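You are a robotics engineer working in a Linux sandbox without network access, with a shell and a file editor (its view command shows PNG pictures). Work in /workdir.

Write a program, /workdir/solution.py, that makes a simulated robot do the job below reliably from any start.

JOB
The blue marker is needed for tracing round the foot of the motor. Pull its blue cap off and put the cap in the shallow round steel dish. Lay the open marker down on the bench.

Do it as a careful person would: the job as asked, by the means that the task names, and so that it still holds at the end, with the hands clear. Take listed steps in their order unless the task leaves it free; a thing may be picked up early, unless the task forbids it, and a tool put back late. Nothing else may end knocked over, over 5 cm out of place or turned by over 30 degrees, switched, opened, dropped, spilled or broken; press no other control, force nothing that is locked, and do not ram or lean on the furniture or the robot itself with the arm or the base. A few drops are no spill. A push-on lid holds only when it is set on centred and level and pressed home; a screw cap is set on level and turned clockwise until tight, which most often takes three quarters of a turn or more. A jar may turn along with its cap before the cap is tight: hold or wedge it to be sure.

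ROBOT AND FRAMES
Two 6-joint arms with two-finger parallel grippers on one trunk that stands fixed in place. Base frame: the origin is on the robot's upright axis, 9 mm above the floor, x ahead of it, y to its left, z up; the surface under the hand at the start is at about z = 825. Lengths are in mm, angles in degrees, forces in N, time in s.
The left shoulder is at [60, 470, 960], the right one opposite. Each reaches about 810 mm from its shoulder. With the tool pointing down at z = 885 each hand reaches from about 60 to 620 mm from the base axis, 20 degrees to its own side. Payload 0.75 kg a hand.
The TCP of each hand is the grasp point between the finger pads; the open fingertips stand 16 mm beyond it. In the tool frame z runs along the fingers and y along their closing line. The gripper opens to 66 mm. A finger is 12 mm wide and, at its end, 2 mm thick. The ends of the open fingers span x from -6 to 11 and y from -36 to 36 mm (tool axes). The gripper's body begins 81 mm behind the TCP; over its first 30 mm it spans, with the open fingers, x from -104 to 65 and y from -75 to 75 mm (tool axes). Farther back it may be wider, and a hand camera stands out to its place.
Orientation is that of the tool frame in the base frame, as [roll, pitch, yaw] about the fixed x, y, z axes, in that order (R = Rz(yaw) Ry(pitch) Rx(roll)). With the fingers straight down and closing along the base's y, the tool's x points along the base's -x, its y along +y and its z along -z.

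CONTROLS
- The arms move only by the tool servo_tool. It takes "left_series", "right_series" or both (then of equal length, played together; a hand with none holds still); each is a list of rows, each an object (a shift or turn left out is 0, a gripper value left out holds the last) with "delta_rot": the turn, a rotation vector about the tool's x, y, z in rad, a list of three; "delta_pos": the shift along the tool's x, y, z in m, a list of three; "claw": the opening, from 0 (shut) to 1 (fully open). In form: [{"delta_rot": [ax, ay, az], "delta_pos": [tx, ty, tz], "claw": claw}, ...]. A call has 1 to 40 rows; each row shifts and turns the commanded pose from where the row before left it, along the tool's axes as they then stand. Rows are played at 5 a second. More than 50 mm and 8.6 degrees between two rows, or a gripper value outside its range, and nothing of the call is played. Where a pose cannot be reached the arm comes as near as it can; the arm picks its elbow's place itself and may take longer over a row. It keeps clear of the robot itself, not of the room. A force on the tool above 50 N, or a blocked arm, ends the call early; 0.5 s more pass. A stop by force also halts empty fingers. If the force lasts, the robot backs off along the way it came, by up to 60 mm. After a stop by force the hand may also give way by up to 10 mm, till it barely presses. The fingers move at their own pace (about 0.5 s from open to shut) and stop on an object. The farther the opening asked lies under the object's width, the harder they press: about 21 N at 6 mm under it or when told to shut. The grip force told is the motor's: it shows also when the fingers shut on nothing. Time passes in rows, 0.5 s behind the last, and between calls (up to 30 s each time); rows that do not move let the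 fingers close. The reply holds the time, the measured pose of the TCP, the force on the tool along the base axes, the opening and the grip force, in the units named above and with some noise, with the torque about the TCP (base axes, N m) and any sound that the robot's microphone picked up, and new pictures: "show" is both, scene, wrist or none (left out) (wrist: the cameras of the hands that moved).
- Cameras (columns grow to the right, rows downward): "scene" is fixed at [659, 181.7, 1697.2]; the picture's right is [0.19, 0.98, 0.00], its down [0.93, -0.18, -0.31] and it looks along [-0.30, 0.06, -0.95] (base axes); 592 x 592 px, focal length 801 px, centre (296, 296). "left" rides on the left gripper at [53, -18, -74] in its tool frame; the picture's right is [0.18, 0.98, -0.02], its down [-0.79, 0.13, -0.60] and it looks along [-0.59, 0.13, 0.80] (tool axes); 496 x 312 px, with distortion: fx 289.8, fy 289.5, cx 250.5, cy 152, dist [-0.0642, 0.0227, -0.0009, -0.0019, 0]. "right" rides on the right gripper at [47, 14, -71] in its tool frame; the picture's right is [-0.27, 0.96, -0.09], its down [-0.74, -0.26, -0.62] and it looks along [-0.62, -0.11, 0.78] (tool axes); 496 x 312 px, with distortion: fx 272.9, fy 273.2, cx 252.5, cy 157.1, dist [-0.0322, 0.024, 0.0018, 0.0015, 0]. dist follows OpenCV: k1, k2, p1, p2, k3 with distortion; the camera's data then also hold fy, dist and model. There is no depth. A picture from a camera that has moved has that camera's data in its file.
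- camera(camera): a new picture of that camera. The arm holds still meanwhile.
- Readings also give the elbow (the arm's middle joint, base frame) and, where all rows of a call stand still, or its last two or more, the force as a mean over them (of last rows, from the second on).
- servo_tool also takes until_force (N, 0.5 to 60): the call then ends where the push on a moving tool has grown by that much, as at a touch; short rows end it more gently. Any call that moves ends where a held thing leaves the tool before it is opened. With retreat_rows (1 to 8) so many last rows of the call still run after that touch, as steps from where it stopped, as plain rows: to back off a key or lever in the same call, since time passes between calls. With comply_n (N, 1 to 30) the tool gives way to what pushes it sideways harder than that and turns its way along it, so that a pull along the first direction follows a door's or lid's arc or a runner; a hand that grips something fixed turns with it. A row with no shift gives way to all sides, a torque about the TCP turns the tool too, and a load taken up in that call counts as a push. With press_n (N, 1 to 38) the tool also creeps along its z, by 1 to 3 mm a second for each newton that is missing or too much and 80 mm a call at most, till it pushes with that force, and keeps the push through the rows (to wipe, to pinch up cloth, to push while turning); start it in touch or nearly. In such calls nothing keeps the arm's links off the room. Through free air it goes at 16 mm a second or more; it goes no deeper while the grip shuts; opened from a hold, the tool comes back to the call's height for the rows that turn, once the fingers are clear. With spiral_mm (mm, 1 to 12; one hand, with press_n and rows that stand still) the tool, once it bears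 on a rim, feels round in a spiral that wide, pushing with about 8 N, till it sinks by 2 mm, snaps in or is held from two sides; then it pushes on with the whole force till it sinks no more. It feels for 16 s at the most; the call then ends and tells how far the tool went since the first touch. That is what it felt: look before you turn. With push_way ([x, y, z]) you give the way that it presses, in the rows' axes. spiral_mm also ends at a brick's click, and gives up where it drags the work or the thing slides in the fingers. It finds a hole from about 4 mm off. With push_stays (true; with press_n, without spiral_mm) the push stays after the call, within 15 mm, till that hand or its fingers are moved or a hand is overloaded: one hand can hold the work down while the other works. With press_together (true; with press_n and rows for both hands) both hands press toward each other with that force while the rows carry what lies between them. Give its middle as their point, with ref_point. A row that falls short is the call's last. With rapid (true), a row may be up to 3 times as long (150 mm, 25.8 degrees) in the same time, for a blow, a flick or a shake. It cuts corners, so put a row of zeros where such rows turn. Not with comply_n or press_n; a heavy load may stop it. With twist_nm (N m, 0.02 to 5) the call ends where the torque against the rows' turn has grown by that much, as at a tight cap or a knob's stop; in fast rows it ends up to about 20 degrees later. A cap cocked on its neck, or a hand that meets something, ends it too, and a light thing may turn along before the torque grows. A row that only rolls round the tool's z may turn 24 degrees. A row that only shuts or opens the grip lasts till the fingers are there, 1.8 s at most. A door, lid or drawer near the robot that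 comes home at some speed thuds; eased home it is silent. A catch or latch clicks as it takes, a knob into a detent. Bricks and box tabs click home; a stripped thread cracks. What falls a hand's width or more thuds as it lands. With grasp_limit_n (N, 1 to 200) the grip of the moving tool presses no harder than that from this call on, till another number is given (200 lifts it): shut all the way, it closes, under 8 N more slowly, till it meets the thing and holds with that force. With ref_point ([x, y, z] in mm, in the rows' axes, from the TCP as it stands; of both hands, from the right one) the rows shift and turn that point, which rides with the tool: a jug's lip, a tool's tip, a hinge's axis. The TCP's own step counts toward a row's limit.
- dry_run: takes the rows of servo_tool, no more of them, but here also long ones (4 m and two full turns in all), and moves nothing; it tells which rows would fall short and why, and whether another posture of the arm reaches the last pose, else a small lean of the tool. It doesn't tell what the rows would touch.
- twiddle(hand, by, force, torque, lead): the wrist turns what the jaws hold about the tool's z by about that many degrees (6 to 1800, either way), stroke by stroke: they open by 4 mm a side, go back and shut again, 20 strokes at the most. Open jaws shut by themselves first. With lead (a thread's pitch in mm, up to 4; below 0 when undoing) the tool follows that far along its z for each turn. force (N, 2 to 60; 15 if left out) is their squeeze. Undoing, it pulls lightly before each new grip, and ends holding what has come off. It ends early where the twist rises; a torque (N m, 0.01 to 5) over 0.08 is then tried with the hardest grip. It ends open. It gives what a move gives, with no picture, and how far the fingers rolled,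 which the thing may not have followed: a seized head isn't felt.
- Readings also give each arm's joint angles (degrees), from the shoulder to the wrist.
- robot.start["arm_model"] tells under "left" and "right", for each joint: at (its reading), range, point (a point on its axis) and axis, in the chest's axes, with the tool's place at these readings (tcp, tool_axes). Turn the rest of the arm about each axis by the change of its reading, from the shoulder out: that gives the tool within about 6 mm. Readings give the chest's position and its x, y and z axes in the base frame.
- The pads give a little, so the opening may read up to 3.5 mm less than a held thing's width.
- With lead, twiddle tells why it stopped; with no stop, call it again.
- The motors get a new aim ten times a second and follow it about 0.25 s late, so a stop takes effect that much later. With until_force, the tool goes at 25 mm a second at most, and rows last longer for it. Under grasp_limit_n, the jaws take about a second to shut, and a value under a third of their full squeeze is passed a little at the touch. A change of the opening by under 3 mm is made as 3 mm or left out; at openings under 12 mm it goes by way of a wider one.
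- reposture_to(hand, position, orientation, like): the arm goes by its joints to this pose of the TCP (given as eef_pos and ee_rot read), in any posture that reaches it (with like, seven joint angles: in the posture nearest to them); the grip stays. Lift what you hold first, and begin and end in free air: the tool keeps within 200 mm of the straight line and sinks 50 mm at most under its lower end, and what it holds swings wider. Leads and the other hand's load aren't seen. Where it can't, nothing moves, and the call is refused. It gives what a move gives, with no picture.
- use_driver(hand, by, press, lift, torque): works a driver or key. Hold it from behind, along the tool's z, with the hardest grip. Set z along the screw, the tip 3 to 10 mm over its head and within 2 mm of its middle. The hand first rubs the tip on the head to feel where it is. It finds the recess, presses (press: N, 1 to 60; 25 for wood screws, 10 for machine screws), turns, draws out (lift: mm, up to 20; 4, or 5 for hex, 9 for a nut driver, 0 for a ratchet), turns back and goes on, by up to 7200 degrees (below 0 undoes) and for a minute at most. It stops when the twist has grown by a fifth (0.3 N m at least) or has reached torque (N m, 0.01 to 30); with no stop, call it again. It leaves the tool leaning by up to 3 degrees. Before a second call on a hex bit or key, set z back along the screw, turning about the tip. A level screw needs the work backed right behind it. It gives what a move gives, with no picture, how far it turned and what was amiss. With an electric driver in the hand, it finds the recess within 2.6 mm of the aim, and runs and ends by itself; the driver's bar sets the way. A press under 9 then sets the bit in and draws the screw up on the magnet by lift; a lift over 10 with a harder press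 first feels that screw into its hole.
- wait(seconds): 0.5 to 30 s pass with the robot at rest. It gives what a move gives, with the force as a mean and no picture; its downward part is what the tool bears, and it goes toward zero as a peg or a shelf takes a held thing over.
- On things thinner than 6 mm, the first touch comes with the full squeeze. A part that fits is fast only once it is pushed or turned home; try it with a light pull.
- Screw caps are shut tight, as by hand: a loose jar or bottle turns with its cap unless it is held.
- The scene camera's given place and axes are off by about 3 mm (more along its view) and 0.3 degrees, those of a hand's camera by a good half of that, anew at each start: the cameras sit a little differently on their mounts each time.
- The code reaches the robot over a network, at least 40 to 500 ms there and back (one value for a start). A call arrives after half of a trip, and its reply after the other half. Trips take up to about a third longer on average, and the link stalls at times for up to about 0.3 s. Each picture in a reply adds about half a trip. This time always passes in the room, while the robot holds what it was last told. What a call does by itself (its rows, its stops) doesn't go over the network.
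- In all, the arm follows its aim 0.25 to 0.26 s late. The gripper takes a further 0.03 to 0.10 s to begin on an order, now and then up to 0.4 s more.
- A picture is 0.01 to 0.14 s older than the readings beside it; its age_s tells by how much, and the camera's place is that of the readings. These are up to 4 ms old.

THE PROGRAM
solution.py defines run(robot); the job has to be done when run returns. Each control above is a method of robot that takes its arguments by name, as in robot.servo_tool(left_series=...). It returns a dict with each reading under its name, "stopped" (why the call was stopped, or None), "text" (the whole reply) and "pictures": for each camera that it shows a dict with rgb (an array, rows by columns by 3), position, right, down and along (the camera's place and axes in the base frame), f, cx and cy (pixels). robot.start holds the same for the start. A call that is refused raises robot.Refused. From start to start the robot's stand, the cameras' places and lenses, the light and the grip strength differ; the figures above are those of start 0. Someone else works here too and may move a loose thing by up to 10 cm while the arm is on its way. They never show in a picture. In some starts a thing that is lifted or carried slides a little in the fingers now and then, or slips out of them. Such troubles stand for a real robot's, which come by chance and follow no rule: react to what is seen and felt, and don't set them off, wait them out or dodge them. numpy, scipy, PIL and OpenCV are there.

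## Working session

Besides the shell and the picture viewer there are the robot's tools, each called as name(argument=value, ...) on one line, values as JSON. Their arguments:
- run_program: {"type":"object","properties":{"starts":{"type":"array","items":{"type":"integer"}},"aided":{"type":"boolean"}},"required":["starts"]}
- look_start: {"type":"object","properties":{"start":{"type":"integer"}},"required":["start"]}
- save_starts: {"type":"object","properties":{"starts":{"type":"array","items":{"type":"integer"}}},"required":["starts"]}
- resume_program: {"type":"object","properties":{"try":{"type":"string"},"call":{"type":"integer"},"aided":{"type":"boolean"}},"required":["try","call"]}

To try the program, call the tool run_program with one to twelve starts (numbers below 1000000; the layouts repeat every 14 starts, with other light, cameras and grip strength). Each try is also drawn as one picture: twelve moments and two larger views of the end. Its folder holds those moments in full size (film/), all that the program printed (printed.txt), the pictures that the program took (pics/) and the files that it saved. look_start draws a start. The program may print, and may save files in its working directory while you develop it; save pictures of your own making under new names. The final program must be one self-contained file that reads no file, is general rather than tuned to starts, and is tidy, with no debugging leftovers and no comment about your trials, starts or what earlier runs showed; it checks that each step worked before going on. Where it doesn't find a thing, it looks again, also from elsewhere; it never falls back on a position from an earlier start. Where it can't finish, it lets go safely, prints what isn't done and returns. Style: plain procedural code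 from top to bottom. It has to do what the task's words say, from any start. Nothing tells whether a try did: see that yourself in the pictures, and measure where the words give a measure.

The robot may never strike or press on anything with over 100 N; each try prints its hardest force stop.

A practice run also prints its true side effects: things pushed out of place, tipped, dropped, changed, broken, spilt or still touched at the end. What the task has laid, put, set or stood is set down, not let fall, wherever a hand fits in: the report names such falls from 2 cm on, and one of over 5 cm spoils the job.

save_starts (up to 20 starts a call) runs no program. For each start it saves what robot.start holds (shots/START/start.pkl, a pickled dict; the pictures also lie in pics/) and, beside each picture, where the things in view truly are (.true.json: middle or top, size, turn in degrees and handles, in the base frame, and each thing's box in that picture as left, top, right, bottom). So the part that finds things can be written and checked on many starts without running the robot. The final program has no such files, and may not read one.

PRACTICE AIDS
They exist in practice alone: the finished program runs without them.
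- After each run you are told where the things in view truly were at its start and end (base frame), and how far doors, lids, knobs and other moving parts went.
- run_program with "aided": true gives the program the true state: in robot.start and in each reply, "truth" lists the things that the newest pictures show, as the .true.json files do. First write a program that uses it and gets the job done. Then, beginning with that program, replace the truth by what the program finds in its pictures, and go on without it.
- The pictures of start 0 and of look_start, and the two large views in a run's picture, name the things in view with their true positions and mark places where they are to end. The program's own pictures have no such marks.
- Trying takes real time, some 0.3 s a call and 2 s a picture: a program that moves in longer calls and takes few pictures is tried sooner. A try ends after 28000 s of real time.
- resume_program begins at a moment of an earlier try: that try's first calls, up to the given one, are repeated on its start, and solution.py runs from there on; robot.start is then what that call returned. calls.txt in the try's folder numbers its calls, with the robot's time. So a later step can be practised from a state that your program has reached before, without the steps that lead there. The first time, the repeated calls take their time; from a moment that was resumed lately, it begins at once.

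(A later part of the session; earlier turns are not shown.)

View /workdir/view/scene0.png

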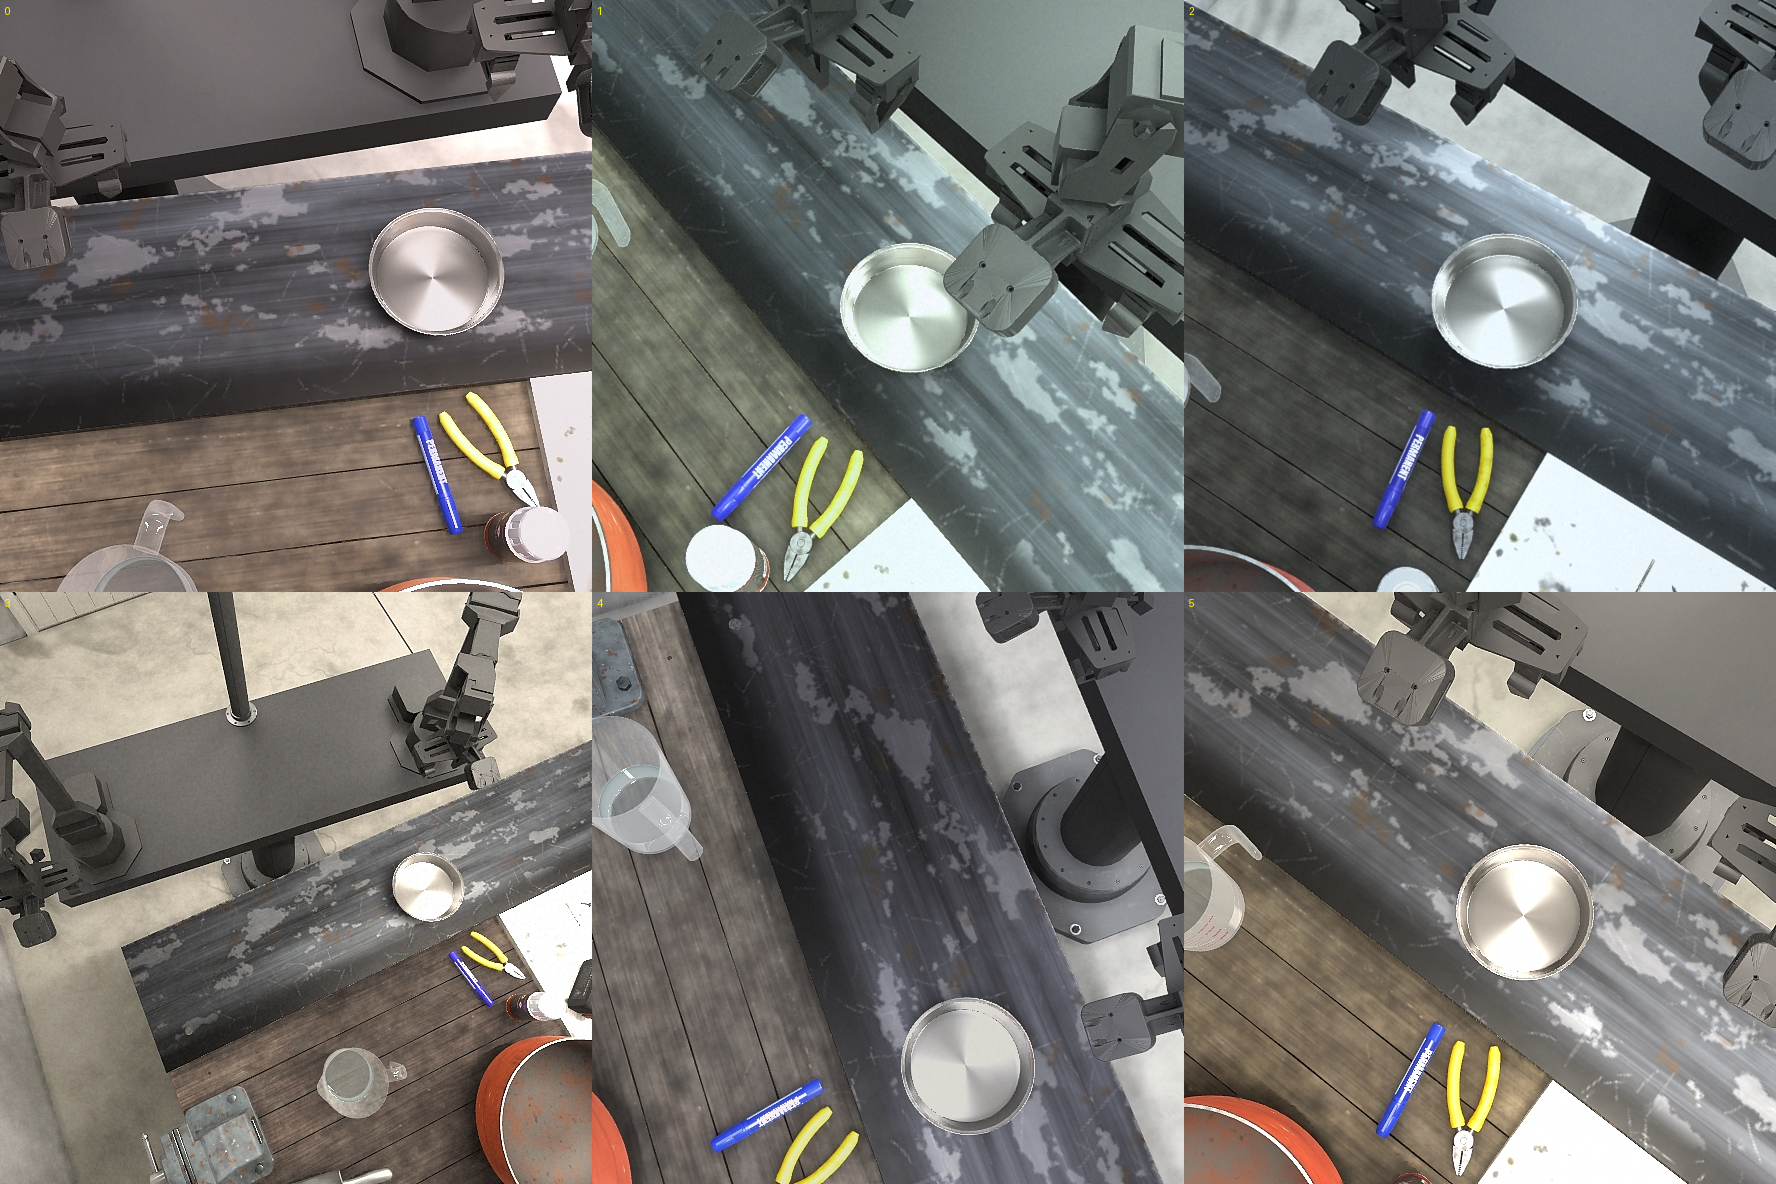

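View /workdir/view/scene1.png

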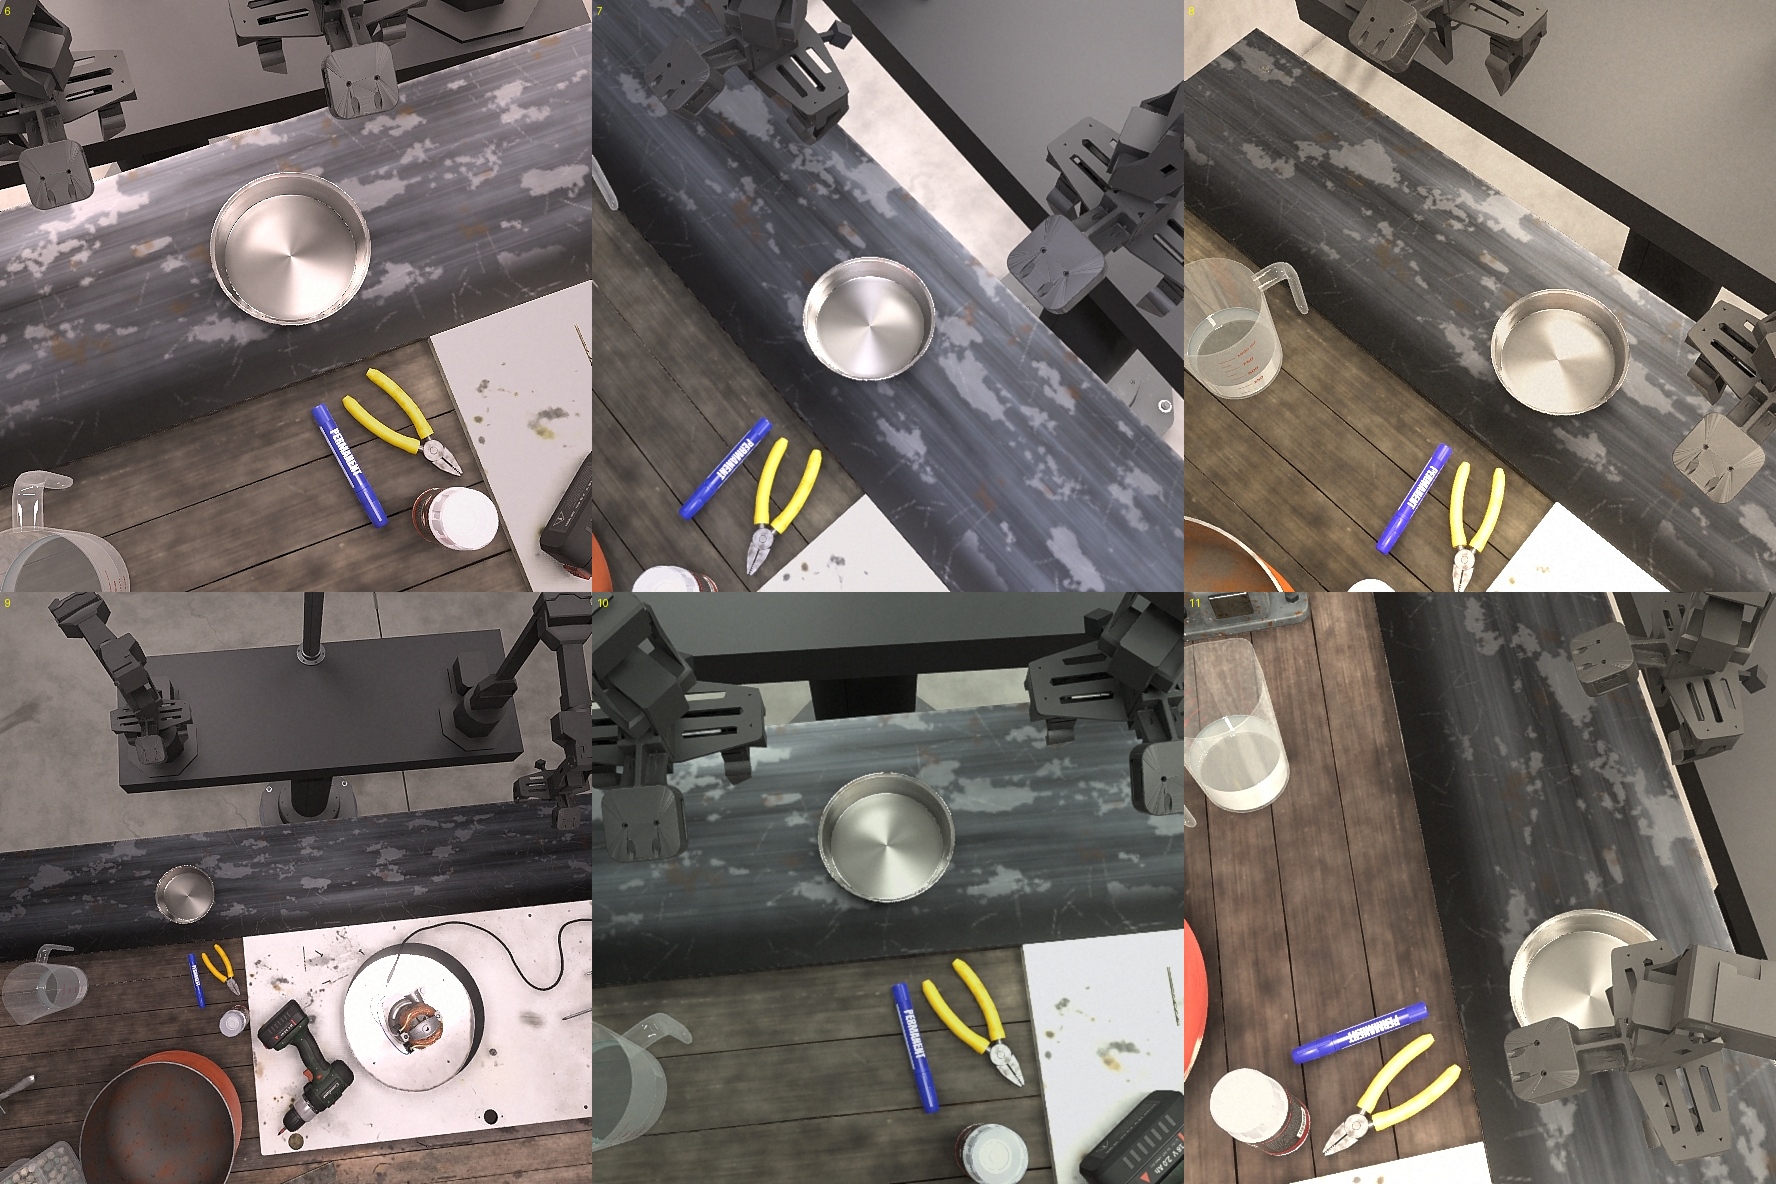

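View /workdir/view/scene2.png

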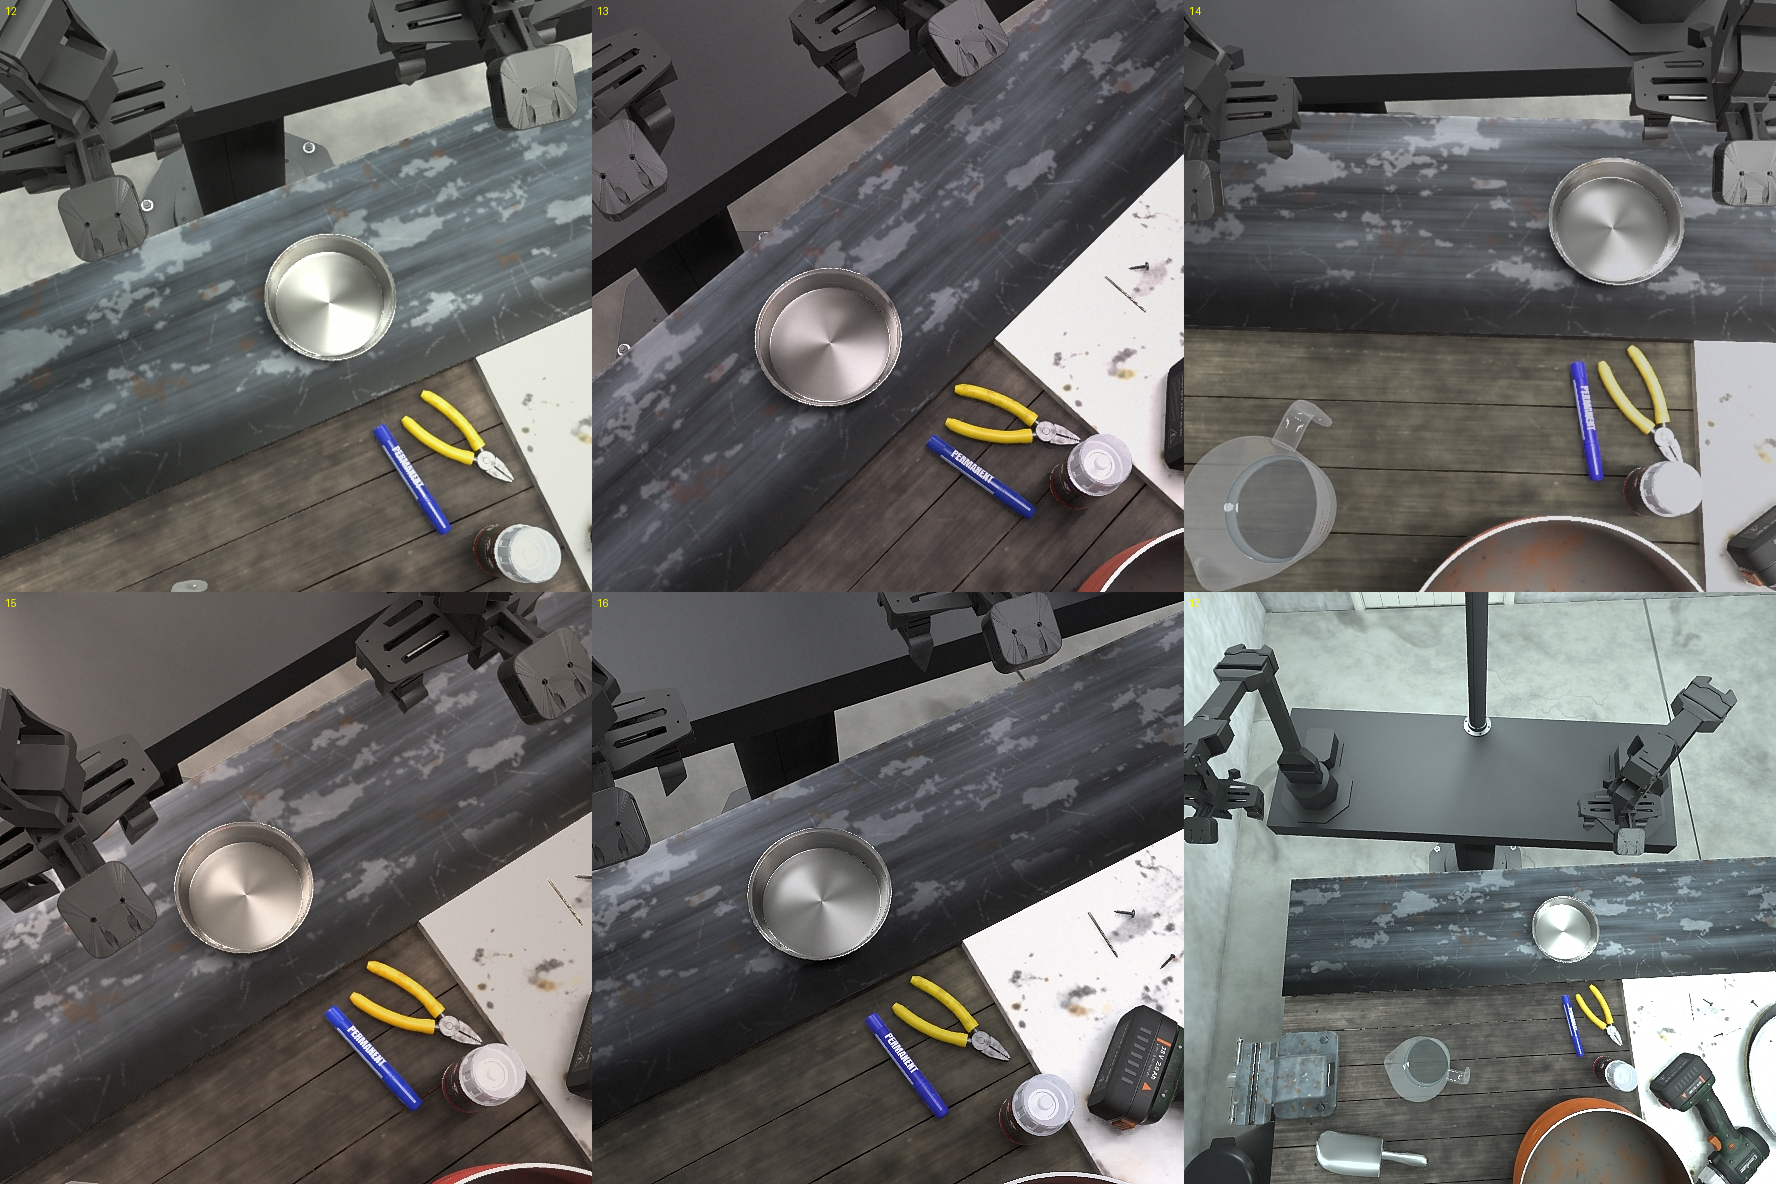

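```bash
cd /workdir; python3 -c "
import pickle,json,numpy as np
for s in range(20):
    d=pickle.load(open(f'shots/{s}/start.pkl','rb'))
    T={}
    for c in ['left','right','scene']:
        for t in json.load(open(f'shots/{s}/pics/000_{c}.true.json'))['things']: T[t['name']]=t
    print('==',s,d['left_eef_pos'],d['right_eef_pos'],d['pictures']['scene']['position'],d['pictures']['scene']['f'],d['pictures']['scene']['rgb'].shape)
    for n in ['blue marker','marker cap','steel parts dish']:
        t=T.get(n); print('   ',n,t and (t['centre'],t['size'],t['yaw'],t['tilt'],t['foot_top_z'],t.get('box')))
    print('   ',[(n,t['centre']) for n,t in T.items() if n not in ['blue marker','marker cap','steel parts dish']])
"
```

```text
== 0 [312.7, 455.2, 1098.0] [289.0, 18.0, 973.0] [ 659.   181.7 1697.2] 801.2 (592, 592, 3)
    blue marker ([594.0, 347.0, 815.0], [16.0, 16.0, 118.0], 96.0, 90, [804.0, 826.0], [412, 415, 452, 500])
    marker cap ([643.0, 351.0, 815.0], [17.0, 17.0, 37.0], 96.0, 90, [804.0, 826.0], [438, 496, 463, 535])
    steel parts dish ([385.0, 389.0, 844.0], [150.0, 146.0, 38.0], -99.0, 0, [825.0, 863.0], [369, 208, 504, 335])
    [('yellow pliers', [587.0, 421.0, 814.0]), ('pliers handle', [581.0, 394.0, 814.0]), ('measuring jug', [665.0, 30.0, 877.0]), ('spray can cap', [675.0, 407.0, 920.0]), ('spray button', [675.0, 407.0, 925.0]), ('thin drill bit', [591.0, 606.0, 826.0]), ('wide-head screw', [583.0, 641.0, 828.0]), ('cutting oil can', [675.0, 407.0, 861.0])]
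== 1 [330.5, 128.1, 1050.0] [326.8, -136.2, 996.0] [ 588.9  216.  1564.9] 813.3 (592, 592, 3)
    blue marker ([561.0, 17.0, 800.0], [16.0, 16.0, 114.0], 97.0, 90, [790.0, 810.0], [146, 414, 220, 492])
    marker cap ([608.0, 23.0, 800.0], [16.0, 16.0, 36.0], 97.0, 90, [789.0, 811.0], [119, 481, 158, 522])
    steel parts dish ([365.0, 5.0, 829.0], [134.0, 131.0, 40.0], -109.0, 0, [809.0, 849.0], [248, 243, 387, 373])
    [('yellow pliers', [552.0, 88.0, 799.0]), ('pliers handle', [548.0, 63.0, 799.0]), ('spray can cap', [638.0, 77.0, 901.0]), ('spray button', [638.0, 77.0, 906.0]), ('measuring jug', [570.0, -312.0, 864.0]), ('thin drill bit', [552.0, 267.0, 811.0]), ('wide-head screw', [543.0, 300.0, 812.0]), ('cutting oil can', [638.0, 77.0, 845.0]), ('slim screw', [610.0, 307.0, 811.0]), ('drill battery', [680.0, 197.0, 844.0])]
== 2 [282.0, 70.1, 1073.5] [375.4, -184.6, 1008.7] [ 707.7  120.8 1605.3] 813.3 (592, 592, 3)
    blue marker ([620.0, -40.0, 790.0], [16.0, 16.0, 115.0], 106.0, 90, [780.0, 801.0], [203, 410, 251, 495])
    marker cap ([666.0, -27.0, 790.0], [17.0, 17.0, 36.0], 106.0, 90, [779.0, 801.0], [188, 489, 217, 530])
    steel parts dish ([433.0, -61.0, 819.0], [150.0, 146.0, 39.0], -73.0, 0, [799.0, 839.0], [247, 234, 394, 369])
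    [('pliers handle', [600.0, 4.0, 789.0]), ('yellow pliers', [601.0, 29.0, 789.0]), ('measuring jug', [723.0, -292.0, 854.0]), ('thin drill bit', [573.0, 207.0, 801.0]), ('wide-head screw', [559.0, 240.0, 803.0]), ('spray can cap', [715.0, 51.0, 892.0])]
== 3 [283.1, 308.5, 1151.4] [300.4, -469.4, 1157.6] [ 650.1 -129.3 1986.1] 466.1 (592, 592, 3)
    blue marker ([685.0, 274.0, 919.0], [18.0, 18.0, 131.0], 105.0, 90, [907.0, 931.0], [448, 359, 482, 399])
    marker cap None
    steel parts dish ([470.0, 249.0, 954.0], [162.0, 157.0, 48.0], -99.0, 0, [930.0, 978.0], [392, 261, 464, 330])
    [('yellow pliers', [664.0, 353.0, 918.0]), ('pliers handle', [663.0, 324.0, 918.0])]
== 4 [334.9, 391.3, 1085.4] [290.4, -0.2, 1059.9] [ 611.8  366.5 1820.9] 774.7 (592, 592, 3)
    blue marker ([754.0, 368.0, 900.0], [18.0, 18.0, 128.0], 102.0, 90, [888.0, 912.0], [151, 487, 232, 542])
    marker cap None
    steel parts dish ([528.0, 384.0, 932.0], [146.0, 142.0, 43.0], -71.0, 0, [910.0, 954.0], [309, 405, 443, 543])
    [('yellow pliers', [737.0, 446.0, 899.0]), ('pliers handle', [735.0, 418.0, 899.0])]
== 5 [329.9, 128.0, 997.7] [312.6, -167.3, 1047.2] [ 559.5   -5.1 1644.5] 813.3 (592, 592, 3)
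    blue marker ([624.0, -44.0, 791.0], [16.0, 16.0, 114.0], 95.0, 90, [781.0, 802.0], [209, 430, 262, 513])
    marker cap ([672.0, -40.0, 791.0], [17.0, 17.0, 36.0], 95.0, 90, [780.0, 802.0], [192, 506, 221, 546])
    steel parts dish ([427.0, -36.0, 819.0], [137.0, 134.0, 37.0], -107.0, 0, [801.0, 838.0], [272, 253, 410, 388])
    [('thin drill bit', [626.0, 208.0, 802.0]), ('yellow pliers', [619.0, 28.0, 790.0]), ('wide-head screw', [619.0, 242.0, 804.0]), ('pliers handle', [613.0, 3.0, 790.0]), ('measuring jug', [590.0, -324.0, 848.0]), ('short screw', [636.0, 340.0, 803.0]), ('slim screw', [686.0, 245.0, 803.0]), ('spray can cap', [726.0, 21.0, 893.0]), ('cutting oil can', [726.0, 21.0, 836.0])]
== 6 [302.5, 185.8, 1130.0] [285.0, -52.6, 1062.5] [ 653.8   68.3 1742.4] 785.1 (592, 592, 3)
    blue marker ([635.0, 132.0, 902.0], [18.0, 18.0, 128.0], 104.0, 90, [890.0, 914.0], [311, 403, 369, 493])
    marker cap ([688.0, 144.0, 902.0], [19.0, 19.0, 41.0], 104.0, 90, [890.0, 914.0], [355, 486, 388, 529])
    steel parts dish ([411.0, 131.0, 936.0], [168.0, 164.0, 46.0], -84.0, 0, [913.0, 959.0], [210, 172, 371, 326])
    [('yellow pliers', [616.0, 210.0, 901.0]), ('pliers handle', [615.0, 182.0, 901.0]), ('measuring jug', [671.0, -168.0, 970.0]), ('thin drill bit', [593.0, 411.0, 914.0]), ('spray can cap', [714.0, 209.0, 1016.0]), ('spray button', [714.0, 209.0, 1022.0]), ('cutting oil can', [714.0, 209.0, 953.0])]
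== 7 [278.7, 80.3, 1057.1] [376.6, -236.1, 986.3] [ 573.   182.7 1621.9] 813.3 (592, 592, 3)
    blue marker ([607.0, -36.0, 803.0], [16.0, 16.0, 114.0], 104.0, 90, [792.0, 813.0], [112, 417, 181, 492])
    marker cap ([654.0, -24.0, 803.0], [16.0, 16.0, 36.0], 104.0, 90, [792.0, 814.0], [87, 482, 123, 520])
    steel parts dish ([410.0, -65.0, 832.0], [135.0, 132.0, 39.0], -91.0, 0, [812.0, 851.0], [211, 257, 343, 381])
    [('measuring jug', [627.0, -373.0, 865.0]), ('pliers handle', [588.0, 8.0, 802.0]), ('yellow pliers', [590.0, 34.0, 802.0]), ('thin drill bit', [567.0, 212.0, 814.0]), ('wide-head screw', [554.0, 244.0, 815.0]), ('spray can cap', [705.0, 52.0, 904.0]), ('spray button', [705.0, 52.0, 910.0])]
== 8 [416.7, 211.6, 987.4] [311.3, -169.9, 1054.0] [ 728.5  182.8 1620. ] 813.3 (592, 592, 3)
    blue marker ([600.0, -6.0, 801.0], [16.0, 16.0, 114.0], 98.0, 90, [790.0, 811.0], [211, 444, 268, 523])
    marker cap ([647.0, 1.0, 801.0], [16.0, 16.0, 36.0], 98.0, 90, [790.0, 812.0], [192, 515, 224, 554])
    steel parts dish ([399.0, 21.0, 829.0], [145.0, 141.0, 38.0], -93.0, 0, [810.0, 848.0], [307, 289, 446, 416])
    [('thin drill bit', [585.0, 244.0, 811.0]), ('wide-head screw', [576.0, 277.0, 813.0]), ('yellow pliers', [590.0, 65.0, 800.0]), ('slim screw', [642.0, 285.0, 812.0]), ('pliers handle', [586.0, 40.0, 800.0]), ('drill battery', [715.0, 177.0, 845.0]), ('grey motor lead', [700.0, 378.0, 915.0]), ('spray can cap', [713.0, 52.0, 902.0]), ('spray button', [713.0, 52.0, 907.0]), ('blue motor lead', [722.0, 389.0, 919.0]), ('cutting oil can', [713.0, 52.0, 846.0]), ('measuring jug', [596.0, -253.0, 858.0]), ('electric motor', [739.0, 456.0, 899.0])]
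== 9 [395.1, 469.6, 1036.1] [246.6, -371.5, 1172.8] [ 732.8 -138.8 2010. ] 422.8 (592, 592, 3)
    blue marker ([752.0, -392.0, 896.0], [18.0, 18.0, 129.0], 100.0, 90, [884.0, 908.0], [188, 362, 202, 400])
    marker cap None
    steel parts dish ([539.0, -397.0, 928.0], [149.0, 145.0, 44.0], -101.0, 0, [906.0, 951.0], [155, 273, 215, 332])
    [('motor cord', [737.0, 412.0, 915.0])]
== 10 [370.6, 193.2, 986.4] [387.6, -156.4, 982.6] [ 661.8   -2.6 1594.5] 813.3 (592, 592, 3)
    blue marker ([593.0, 26.0, 799.0], [16.0, 16.0, 116.0], 101.0, 90, [789.0, 810.0], [300, 391, 338, 483])
    marker cap ([640.0, 35.0, 799.0], [17.0, 17.0, 37.0], 101.0, 90, [789.0, 810.0], [322, 479, 347, 522])
    steel parts dish ([397.0, 12.0, 829.0], [133.0, 130.0, 40.0], -74.0, 0, [809.0, 849.0], [226, 181, 363, 310])
    [('thin drill bit', [566.0, 279.0, 810.0]), ('wide-head screw', [555.0, 312.0, 812.0]), ('measuring jug', [613.0, -249.0, 859.0]), ('yellow pliers', [579.0, 97.0, 798.0]), ('pliers handle', [576.0, 71.0, 799.0]), ('slim screw', [622.0, 323.0, 811.0]), ('spray can cap', [697.0, 82.0, 902.0]), ('spray button', [697.0, 82.0, 908.0]), ('drill battery', [701.0, 217.0, 844.0]), ('cutting oil can', [697.0, 82.0, 845.0])]
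== 11 [403.8, 310.1, 1073.8] [290.1, -10.2, 1071.7] [ 561.   410.5 1723.3] 813.3 (592, 592, 3)
    blue marker ([634.0, 186.0, 911.0], [18.0, 18.0, 130.0], 99.0, 90, [899.0, 923.0], [147, 410, 245, 458])
    marker cap ([688.0, 194.0, 912.0], [19.0, 19.0, 41.0], 99.0, 90, [899.0, 924.0], [108, 442, 153, 472])
    steel parts dish ([407.0, 202.0, 943.0], [163.0, 158.0, 43.0], -104.0, 0, [922.0, 965.0], [326, 317, 473, 479])
    [('yellow pliers', [622.0, 266.0, 910.0]), ('pliers handle', [617.0, 238.0, 910.0]), ('thin drill bit', [613.0, 470.0, 924.0]), ('spray can cap', [729.0, 259.0, 1027.0]), ('spray button', [729.0, 259.0, 1033.0]), ('cutting oil can', [729.0, 259.0, 963.0]), ('slim screw', [678.0, 519.0, 924.0]), ('drill battery', [762.0, 397.0, 962.0]), ('short screw', [613.0, 621.0, 925.0])]
== 12 [327.7, 135.4, 1058.5] [323.2, -145.4, 1031.4] [ 632.9  -91.2 1620.4] 792.0 (592, 592, 3)
    blue marker ([616.0, 41.0, 790.0], [16.0, 16.0, 114.0], 105.0, 90, [779.0, 801.0], [373, 424, 431, 504])
    marker cap ([663.0, 53.0, 790.0], [17.0, 17.0, 36.0], 105.0, 90, [779.0, 801.0], [419, 496, 451, 535])
    steel parts dish ([423.0, 15.0, 819.0], [136.0, 132.0, 39.0], -82.0, 0, [799.0, 839.0], [264, 234, 397, 361])
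    [('yellow pliers', [598.0, 109.0, 789.0]), ('pliers handle', [597.0, 85.0, 789.0]), ('thin drill bit', [572.0, 288.0, 801.0]), ('wide-head screw', [559.0, 320.0, 803.0]), ('spray can cap', [712.0, 102.0, 892.0]), ('spray button', [712.0, 102.0, 897.0]), ('slim screw', [625.0, 336.0, 801.0])]
== 13 [310.3, 170.9, 1057.6] [279.4, -78.4, 1079.5] [ 660.1 -104.6 1615.9] 813.3 (592, 592, 3)
    blue marker ([600.0, 54.0, 804.0], [16.0, 16.0, 114.0], 105.0, 90, [793.0, 814.0], [334, 435, 413, 498])
    marker cap ([647.0, 66.0, 804.0], [16.0, 16.0, 36.0], 105.0, 90, [793.0, 815.0], [405, 486, 444, 519])
    steel parts dish ([406.0, 20.0, 832.0], [147.0, 144.0, 37.0], -80.0, 0, [813.0, 850.0], [163, 268, 310, 407])
    [('yellow pliers', [582.0, 124.0, 803.0]), ('thin drill bit', [557.0, 301.0, 815.0]), ('wide-head screw', [544.0, 334.0, 816.0]), ('pliers handle', [581.0, 98.0, 803.0]), ('spray can cap', [669.0, 124.0, 905.0]), ('spray button', [669.0, 124.0, 911.0]), ('cutting oil can', [669.0, 124.0, 849.0]), ('slim screw', [609.0, 349.0, 815.0]), ('drill battery', [694.0, 250.0, 848.0])]
== 14 [371.8, 435.0, 1021.7] [354.7, 8.3, 977.6] [ 693.9  231.  1651.1] 765.9 (592, 592, 3)
    blue marker ([594.0, 347.0, 815.0], [16.0, 16.0, 118.0], 96.0, 90, [804.0, 826.0], [387, 362, 414, 445])
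    marker cap ([643.0, 351.0, 815.0], [17.0, 17.0, 37.0], 96.0, 90, [804.0, 826.0], [399, 443, 419, 481])
    steel parts dish ([385.0, 389.0, 844.0], [150.0, 146.0, 38.0], -99.0, 0, [825.0, 863.0], [364, 158, 501, 285])
    [('yellow pliers', [587.0, 421.0, 814.0]), ('pliers handle', [581.0, 394.0, 814.0]), ('spray can cap', [675.0, 407.0, 920.0]), ('spray button', [675.0, 407.0, 925.0]), ('measuring jug', [665.0, 30.0, 877.0]), ('thin drill bit', [591.0, 606.0, 826.0]), ('cutting oil can', [675.0, 407.0, 861.0]), ('drill battery', [722.0, 531.0, 861.0]), ('vice jaw', [626.0, -272.0, 875.0]), ('drill battery release key', [761.0, 488.0, 860.0])]
== 15 [365.0, 204.6, 1030.9] [336.0, -110.4, 1003.1] [ 606.   -98.4 1588.5] 813.3 (592, 592, 3)
    blue marker ([561.0, 17.0, 800.0], [16.0, 16.0, 114.0], 97.0, 90, [790.0, 810.0], [325, 414, 396, 491])
    marker cap ([608.0, 23.0, 800.0], [16.0, 16.0, 36.0], 97.0, 90, [789.0, 811.0], [385, 480, 422, 519])
    steel parts dish ([365.0, 5.0, 829.0], [134.0, 131.0, 40.0], -109.0, 0, [809.0, 849.0], [174, 230, 314, 362])
    [('thin drill bit', [552.0, 267.0, 811.0]), ('wide-head screw', [543.0, 300.0, 812.0]), ('yellow pliers', [552.0, 88.0, 799.0]), ('spray can cap', [638.0, 77.0, 901.0]), ('spray button', [638.0, 77.0, 906.0]), ('pliers handle', [548.0, 63.0, 799.0]), ('slim screw', [610.0, 307.0, 811.0]), ('short screw', [556.0, 398.0, 812.0]), ('cutting oil can', [638.0, 77.0, 845.0]), ('measuring jug', [570.0, -312.0, 864.0]), ('drill battery', [680.0, 197.0, 844.0]), ('grey motor lead', [669.0, 398.0, 915.0]), ('taped splice', [611.0, 446.0, 851.0])]
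== 16 [331.0, 126.7, 1018.1] [369.6, -195.7, 1012.1] [ 753.6 -112.  1585.6] 780.8 (592, 592, 3)
    blue marker ([620.0, -40.0, 790.0], [16.0, 16.0, 115.0], 106.0, 90, [780.0, 801.0], [273, 421, 335, 498])
    marker cap ([666.0, -27.0, 790.0], [17.0, 17.0, 36.0], 106.0, 90, [779.0, 801.0], [324, 488, 357, 527])
    steel parts dish ([433.0, -61.0, 819.0], [150.0, 146.0, 39.0], -73.0, 0, [799.0, 839.0], [156, 235, 300, 368])
    [('thin drill bit', [573.0, 207.0, 801.0]), ('wide-head screw', [559.0, 240.0, 803.0]), ('yellow pliers', [601.0, 29.0, 789.0]), ('pliers handle', [600.0, 4.0, 789.0]), ('slim screw', [625.0, 256.0, 802.0]), ('measuring jug', [723.0, -292.0, 854.0]), ('spray can cap', [715.0, 51.0, 892.0]), ('spray button', [715.0, 51.0, 897.0]), ('drill battery', [711.0, 158.0, 835.0]), ('grey motor lead', [670.0, 356.0, 905.0]), ('cutting oil can', [715.0, 51.0, 835.0])]
== 17 [292.5, 299.9, 1171.6] [300.4, -469.7, 1157.5] [ 681.9   53.1 1972.1] 423.3 (592, 592, 3)
    blue marker ([685.0, 274.0, 919.0], [18.0, 18.0, 131.0], 105.0, 90, [907.0, 931.0], [377, 403, 395, 446])
    marker cap None
    steel parts dish ([470.0, 249.0, 954.0], [162.0, 157.0, 48.0], -99.0, 0, [930.0, 978.0], [348, 304, 415, 371])
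    [('yellow pliers', [664.0, 353.0, 918.0]), ('pliers handle', [663.0, 324.0, 918.0])]
== 18 [264.1, 324.8, 1181.3] [290.1, -8.9, 1059.8] [ 617.6  104.7 1838.6] 572.3 (592, 592, 3)
    blue marker ([754.0, 368.0, 900.0], [18.0, 18.0, 128.0], 102.0, 90, [888.0, 912.0], [426, 378, 485, 415])
    marker cap None
    steel parts dish ([528.0, 384.0, 932.0], [146.0, 142.0, 43.0], -71.0, 0, [910.0, 954.0], [320, 255, 411, 342])
    []
== 19 [343.2, 85.2, 976.3] [327.1, -135.1, 1039.8] [ 608.6  132.6 1593.1] 813.3 (592, 592, 3)
    blue marker ([624.0, -44.0, 791.0], [16.0, 16.0, 114.0], 95.0, 90, [781.0, 802.0], [165, 422, 247, 485])
    marker cap ([672.0, -40.0, 791.0], [17.0, 17.0, 36.0], 95.0, 90, [780.0, 802.0], [134, 472, 174, 506])
    steel parts dish ([427.0, -36.0, 819.0], [137.0, 134.0, 37.0], -107.0, 0, [801.0, 838.0], [301, 287, 443, 423])
    [('yellow pliers', [619.0, 28.0, 790.0]), ('pliers handle', [613.0, 3.0, 790.0]), ('thin drill bit', [626.0, 208.0, 802.0]), ('wide-head screw', [619.0, 242.0, 804.0]), ('measuring jug', [590.0, -324.0, 848.0]), ('spray can cap', [726.0, 21.0, 893.0]), ('spray button', [726.0, 21.0, 898.0]), ('slim screw', [686.0, 245.0, 803.0]), ('cutting oil can', [726.0, 21.0, 836.0]), ('drill battery', [752.0, 132.0, 836.0])]
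```

```bash
cd /workdir; python3 -c "
from PIL import Image, ImageDraw
import json
im=Image.new('RGB',(496*4,312*3))
for i,s in enumerate([1,3,4,5,9,12]):
    for j,c in enumerate(['right','left']):
        a=Image.open(f'shots/{s}/pics/000_{c}.png').convert('RGB')
        print(a.size,end=' ')
        ImageDraw.Draw(a).text((5,5),f'{s}{c}',fill=(255,255,0))
        im.paste(a,(((i%2)*2+j)*496,(i//2)*312))
im.save('view/hands.png')
im=Image.new('RGB',(400*4,400*2))
for i,s in enumerate([0,1,3,4,6,9,10,11]):
    t=[t for t in json.load(open(f'shots/{s}/pics/000_scene.true.json'))['things'] if t['name']=='blue marker'][0]
    b=t['box'];cx=(b[0]+b[2])//2;cy=(b[1]+b[3])//2;r=int(max(b[2]-b[0],b[3]-b[1])*1.0)
    a=Image.open(f'shots/{s}/pics/000_scene.png').convert('RGB').crop((cx-r,cy-r,cx+r,cy+r)).resize((400,400),Image.BICUBIC)
    im.paste(a,((i%4)*400,(i//4)*400))
im.save('view/crops.png')
"
python3 -c "
import pickle,numpy as np
from scipy.spatial.transform import Rotation as Ro
np.set_printoptions(precision=2,suppress=True,linewidth=200)
for s in range(0,20,2):
    d=pickle.load(open(f'/workdir/shots/{s}/start.pkl','rb'))
    for h in ['left','right']:
        R=Ro.from_euler('xyz',d[h+'_ee_rot'],degrees=True).as_matrix();p=d['pictures'][h]
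        print(s,h,R.T@(p['position']-d[h+'_eef_pos']),R.T@p['along'],R.T@p['right'],p['f'],p['rgb'].shape,d[h+'_opening'])
"
```

```text
(496, 312) (496, 312) (496, 312) (496, 312) (496, 312) (496, 312) (496, 312) (496, 312) (496, 312) (496, 312) (496, 312) (496, 312) 0 left [ 52.25 -18.25 -73.47] [-0.59  0.13  0.8 ] [ 0.18  0.98 -0.02] 289.8 (312, 496, 3) 66.0
0 right [ 46.7   13.47 -71.9 ] [-0.62 -0.1   0.78] [-0.27  0.96 -0.09] 272.9 (312, 496, 3) 66.0
2 left [ 52.47 -11.94 -69.79] [-0.56  0.1   0.83] [0.18 0.98 0.01] 288.2 (312, 496, 3) 65.9
2 right [ 53.21  18.11 -73.97] [-0.59 -0.13  0.8 ] [-0.28  0.96 -0.06] 282.1 (312, 496, 3) 65.9
4 left [ 51.8   -9.65 -71.17] [-0.63  0.18  0.75] [0.32 0.94 0.05] 294.0 (312, 496, 3) 66.0
4 right [ 49.87  16.03 -76.07] [-0.59 -0.23  0.78] [-0.32  0.95  0.03] 298.3 (312, 496, 3) 66.0
6 left [ 47.84 -16.7  -73.89] [-0.58  0.1   0.81] [ 0.16  0.99 -0.01] 319.3 (312, 496, 3) 66.0
6 right [ 46.53  10.78 -74.13] [-0.62 -0.2   0.76] [-0.29  0.96  0.01] 281.7 (312, 496, 3) 66.0
8 left [ 50.63 -14.88 -72.58] [-0.59  0.19  0.78] [0.35 0.94 0.04] 315.3 (312, 496, 3) 66.0
8 right [ 49.19   8.79 -69.44] [-0.59 -0.19  0.78] [-0.23  0.97  0.06] 278.2 (312, 496, 3) 66.0
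10 left [ 55.16 -12.21 -74.76] [-0.55  0.09  0.83] [ 0.16  0.99 -0.  ] 296.1 (312, 496, 3) 65.9
10 right [ 53.9   20.44 -75.82] [-0.6  -0.11  0.79] [-0.27  0.96 -0.07] 304.0 (312, 496, 3) 65.9
12 left [ 43.56 -11.25 -69.22] [-0.6   0.2   0.78] [ 0.3   0.95 -0.01] 310.2 (312, 496, 3) 65.9
12 right [ 48.29  12.72 -74.99] [-0.56 -0.17  0.81] [-0.33  0.94 -0.03] 316.0 (312, 496, 3) 65.9
14 left [ 52.1   -8.26 -69.07] [-0.63  0.19  0.75] [0.31 0.95 0.02] 276.7 (312, 496, 3) 66.0
14 right [ 46.53  14.97 -72.95] [-0.64 -0.14  0.76] [-0.27  0.96 -0.06] 306.9 (312, 496, 3) 66.0
16 left [ 45.81 -11.42 -72.23] [-0.56  0.18  0.81] [0.33 0.94 0.01] 285.1 (312, 496, 3) 66.0
16 right [ 51.45  14.32 -74.71] [-0.56 -0.18  0.81] [-0.35  0.94 -0.03] 314.9 (312, 496, 3) 66.0
18 left [ 49.09 -17.34 -74.4 ] [-0.54  0.13  0.83] [ 0.2   0.98 -0.03] 275.1 (312, 496, 3) 66.0
18 right [ 49.18  19.35 -74.44] [-0.55 -0.1   0.83] [-0.2   0.98 -0.01] 308.4 (312, 496, 3) 66.0
```

View /workdir/view/hands.png

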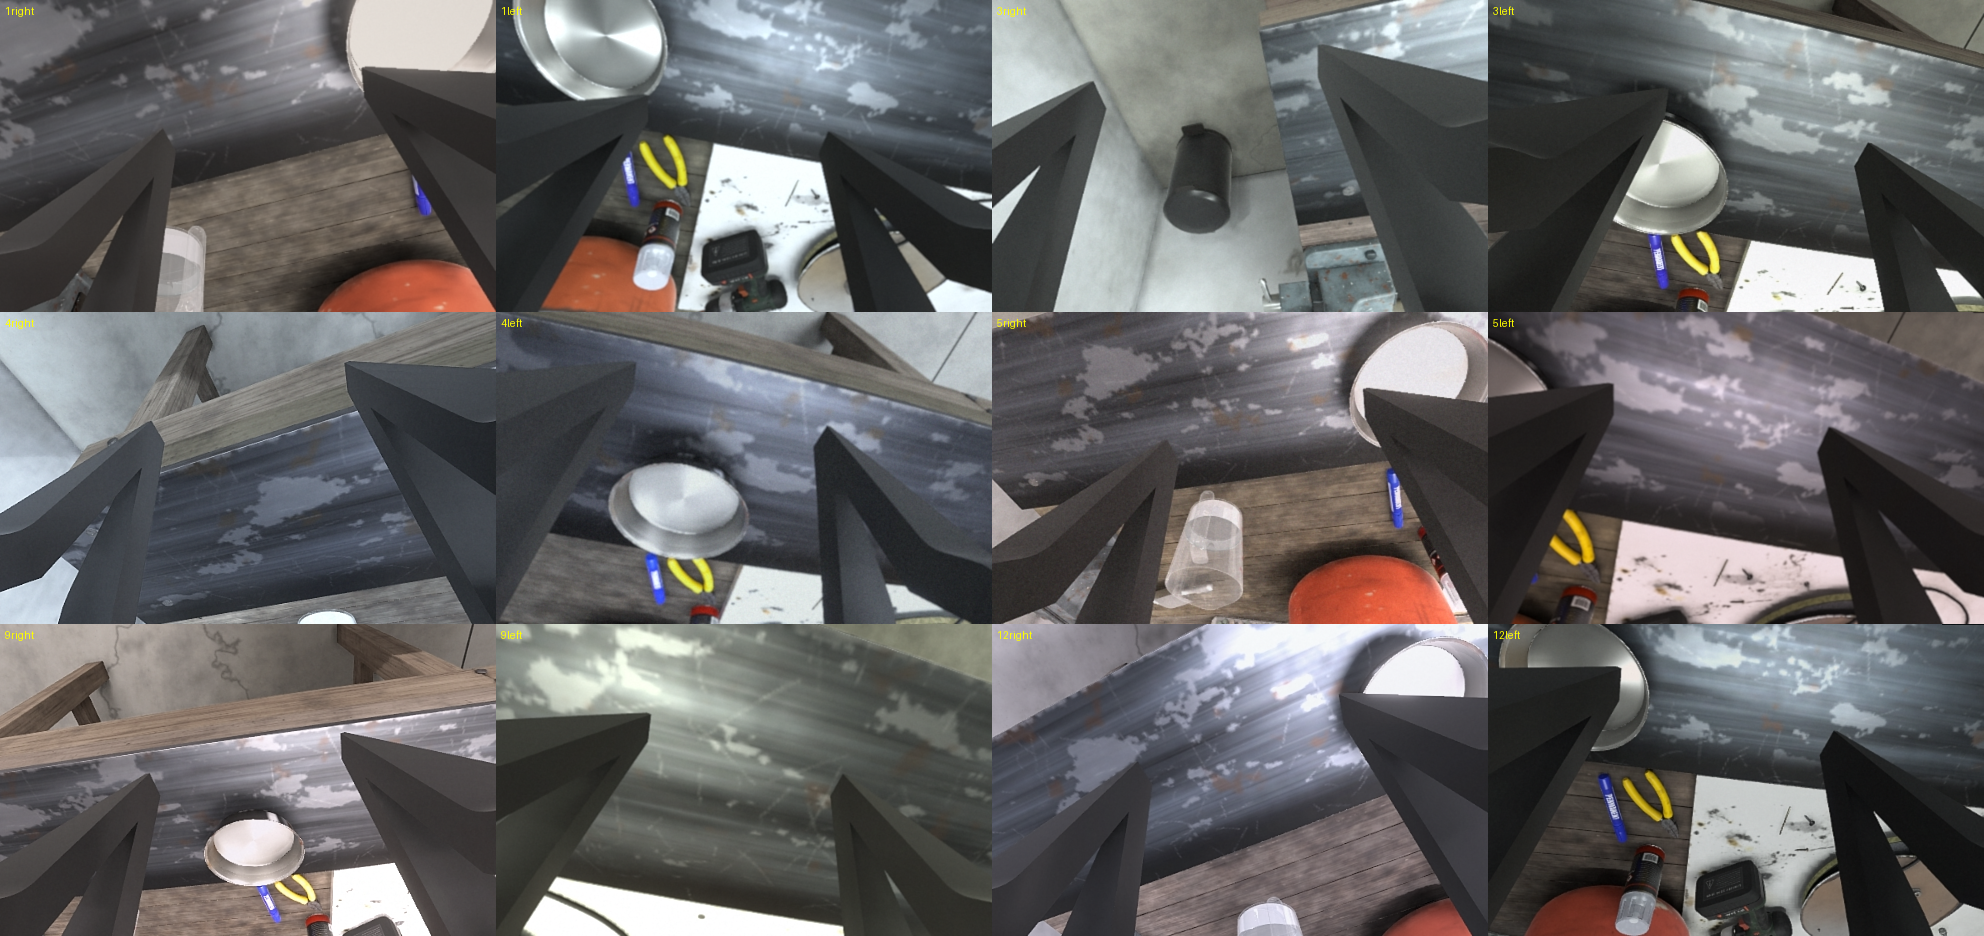

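View /workdir/view/crops.png

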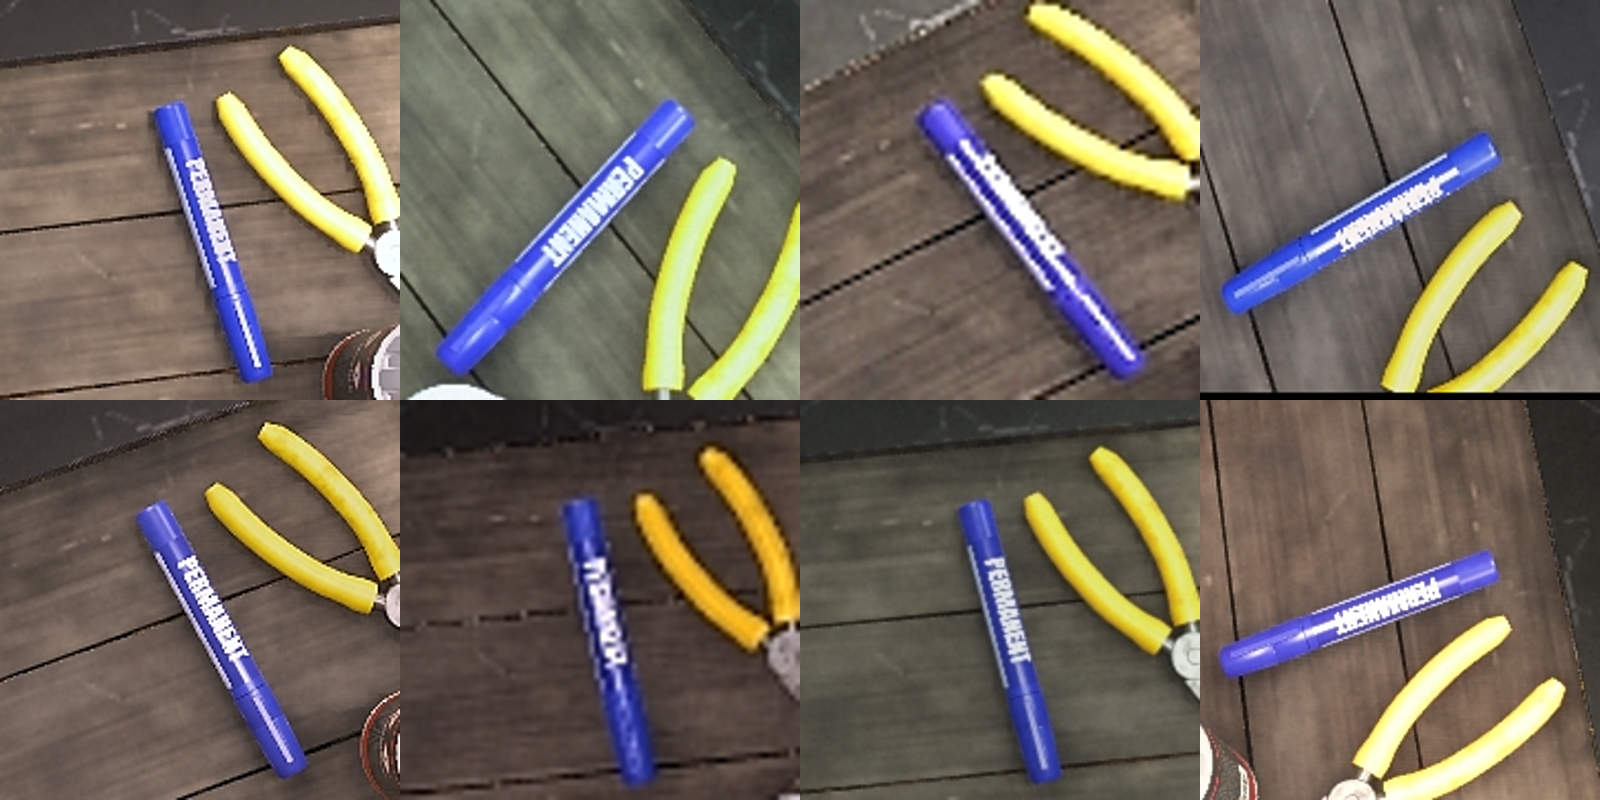

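look_start(start=9)

```text
time: 0.0
left_eef_pos: [395.1, 469.6, 1036.1]
left_ee_rot: [179.9, -0.6, -179.9]
left_force: [0.5, -0.2, 0.7]
left_moment: [-0.01, -0.07, 0.03]
left_opening: 65.9
left_gripper_force: 0.1
left_joint angles: [0.1, -3.9, 0.0, 99.2, -0.1, 85.4, 0.1]
left_elbow: [98.9, 469.9, 1263.0]
right_eef_pos: [246.6, -371.5, 1172.8]
right_ee_rot: [-179.8, -0.2, -180.0]
right_force: [-0.2, -0.4, -0.3]
right_moment: [-0.03, 0.03, 0.0]
right_opening: 65.9
right_gripper_force: 0.0
right_joint angles: [27.8, -23.6, 0.0, 91.3, 0.0, 112.6, 27.7]
right_elbow: [2.1, -501.1, 1259.1]
chest position: [-0.0, -0.1, 960.0]
chest axes: [[1.0, 0.0, 0.0], [0.0, 1.0, 0.0], [0.0, 0.0, 1.0]]
pictures: runs/002_start9/pics/000_scene.png, runs/002_start9/pics/000_right.png, runs/002_start9/pics/000_left.png
```

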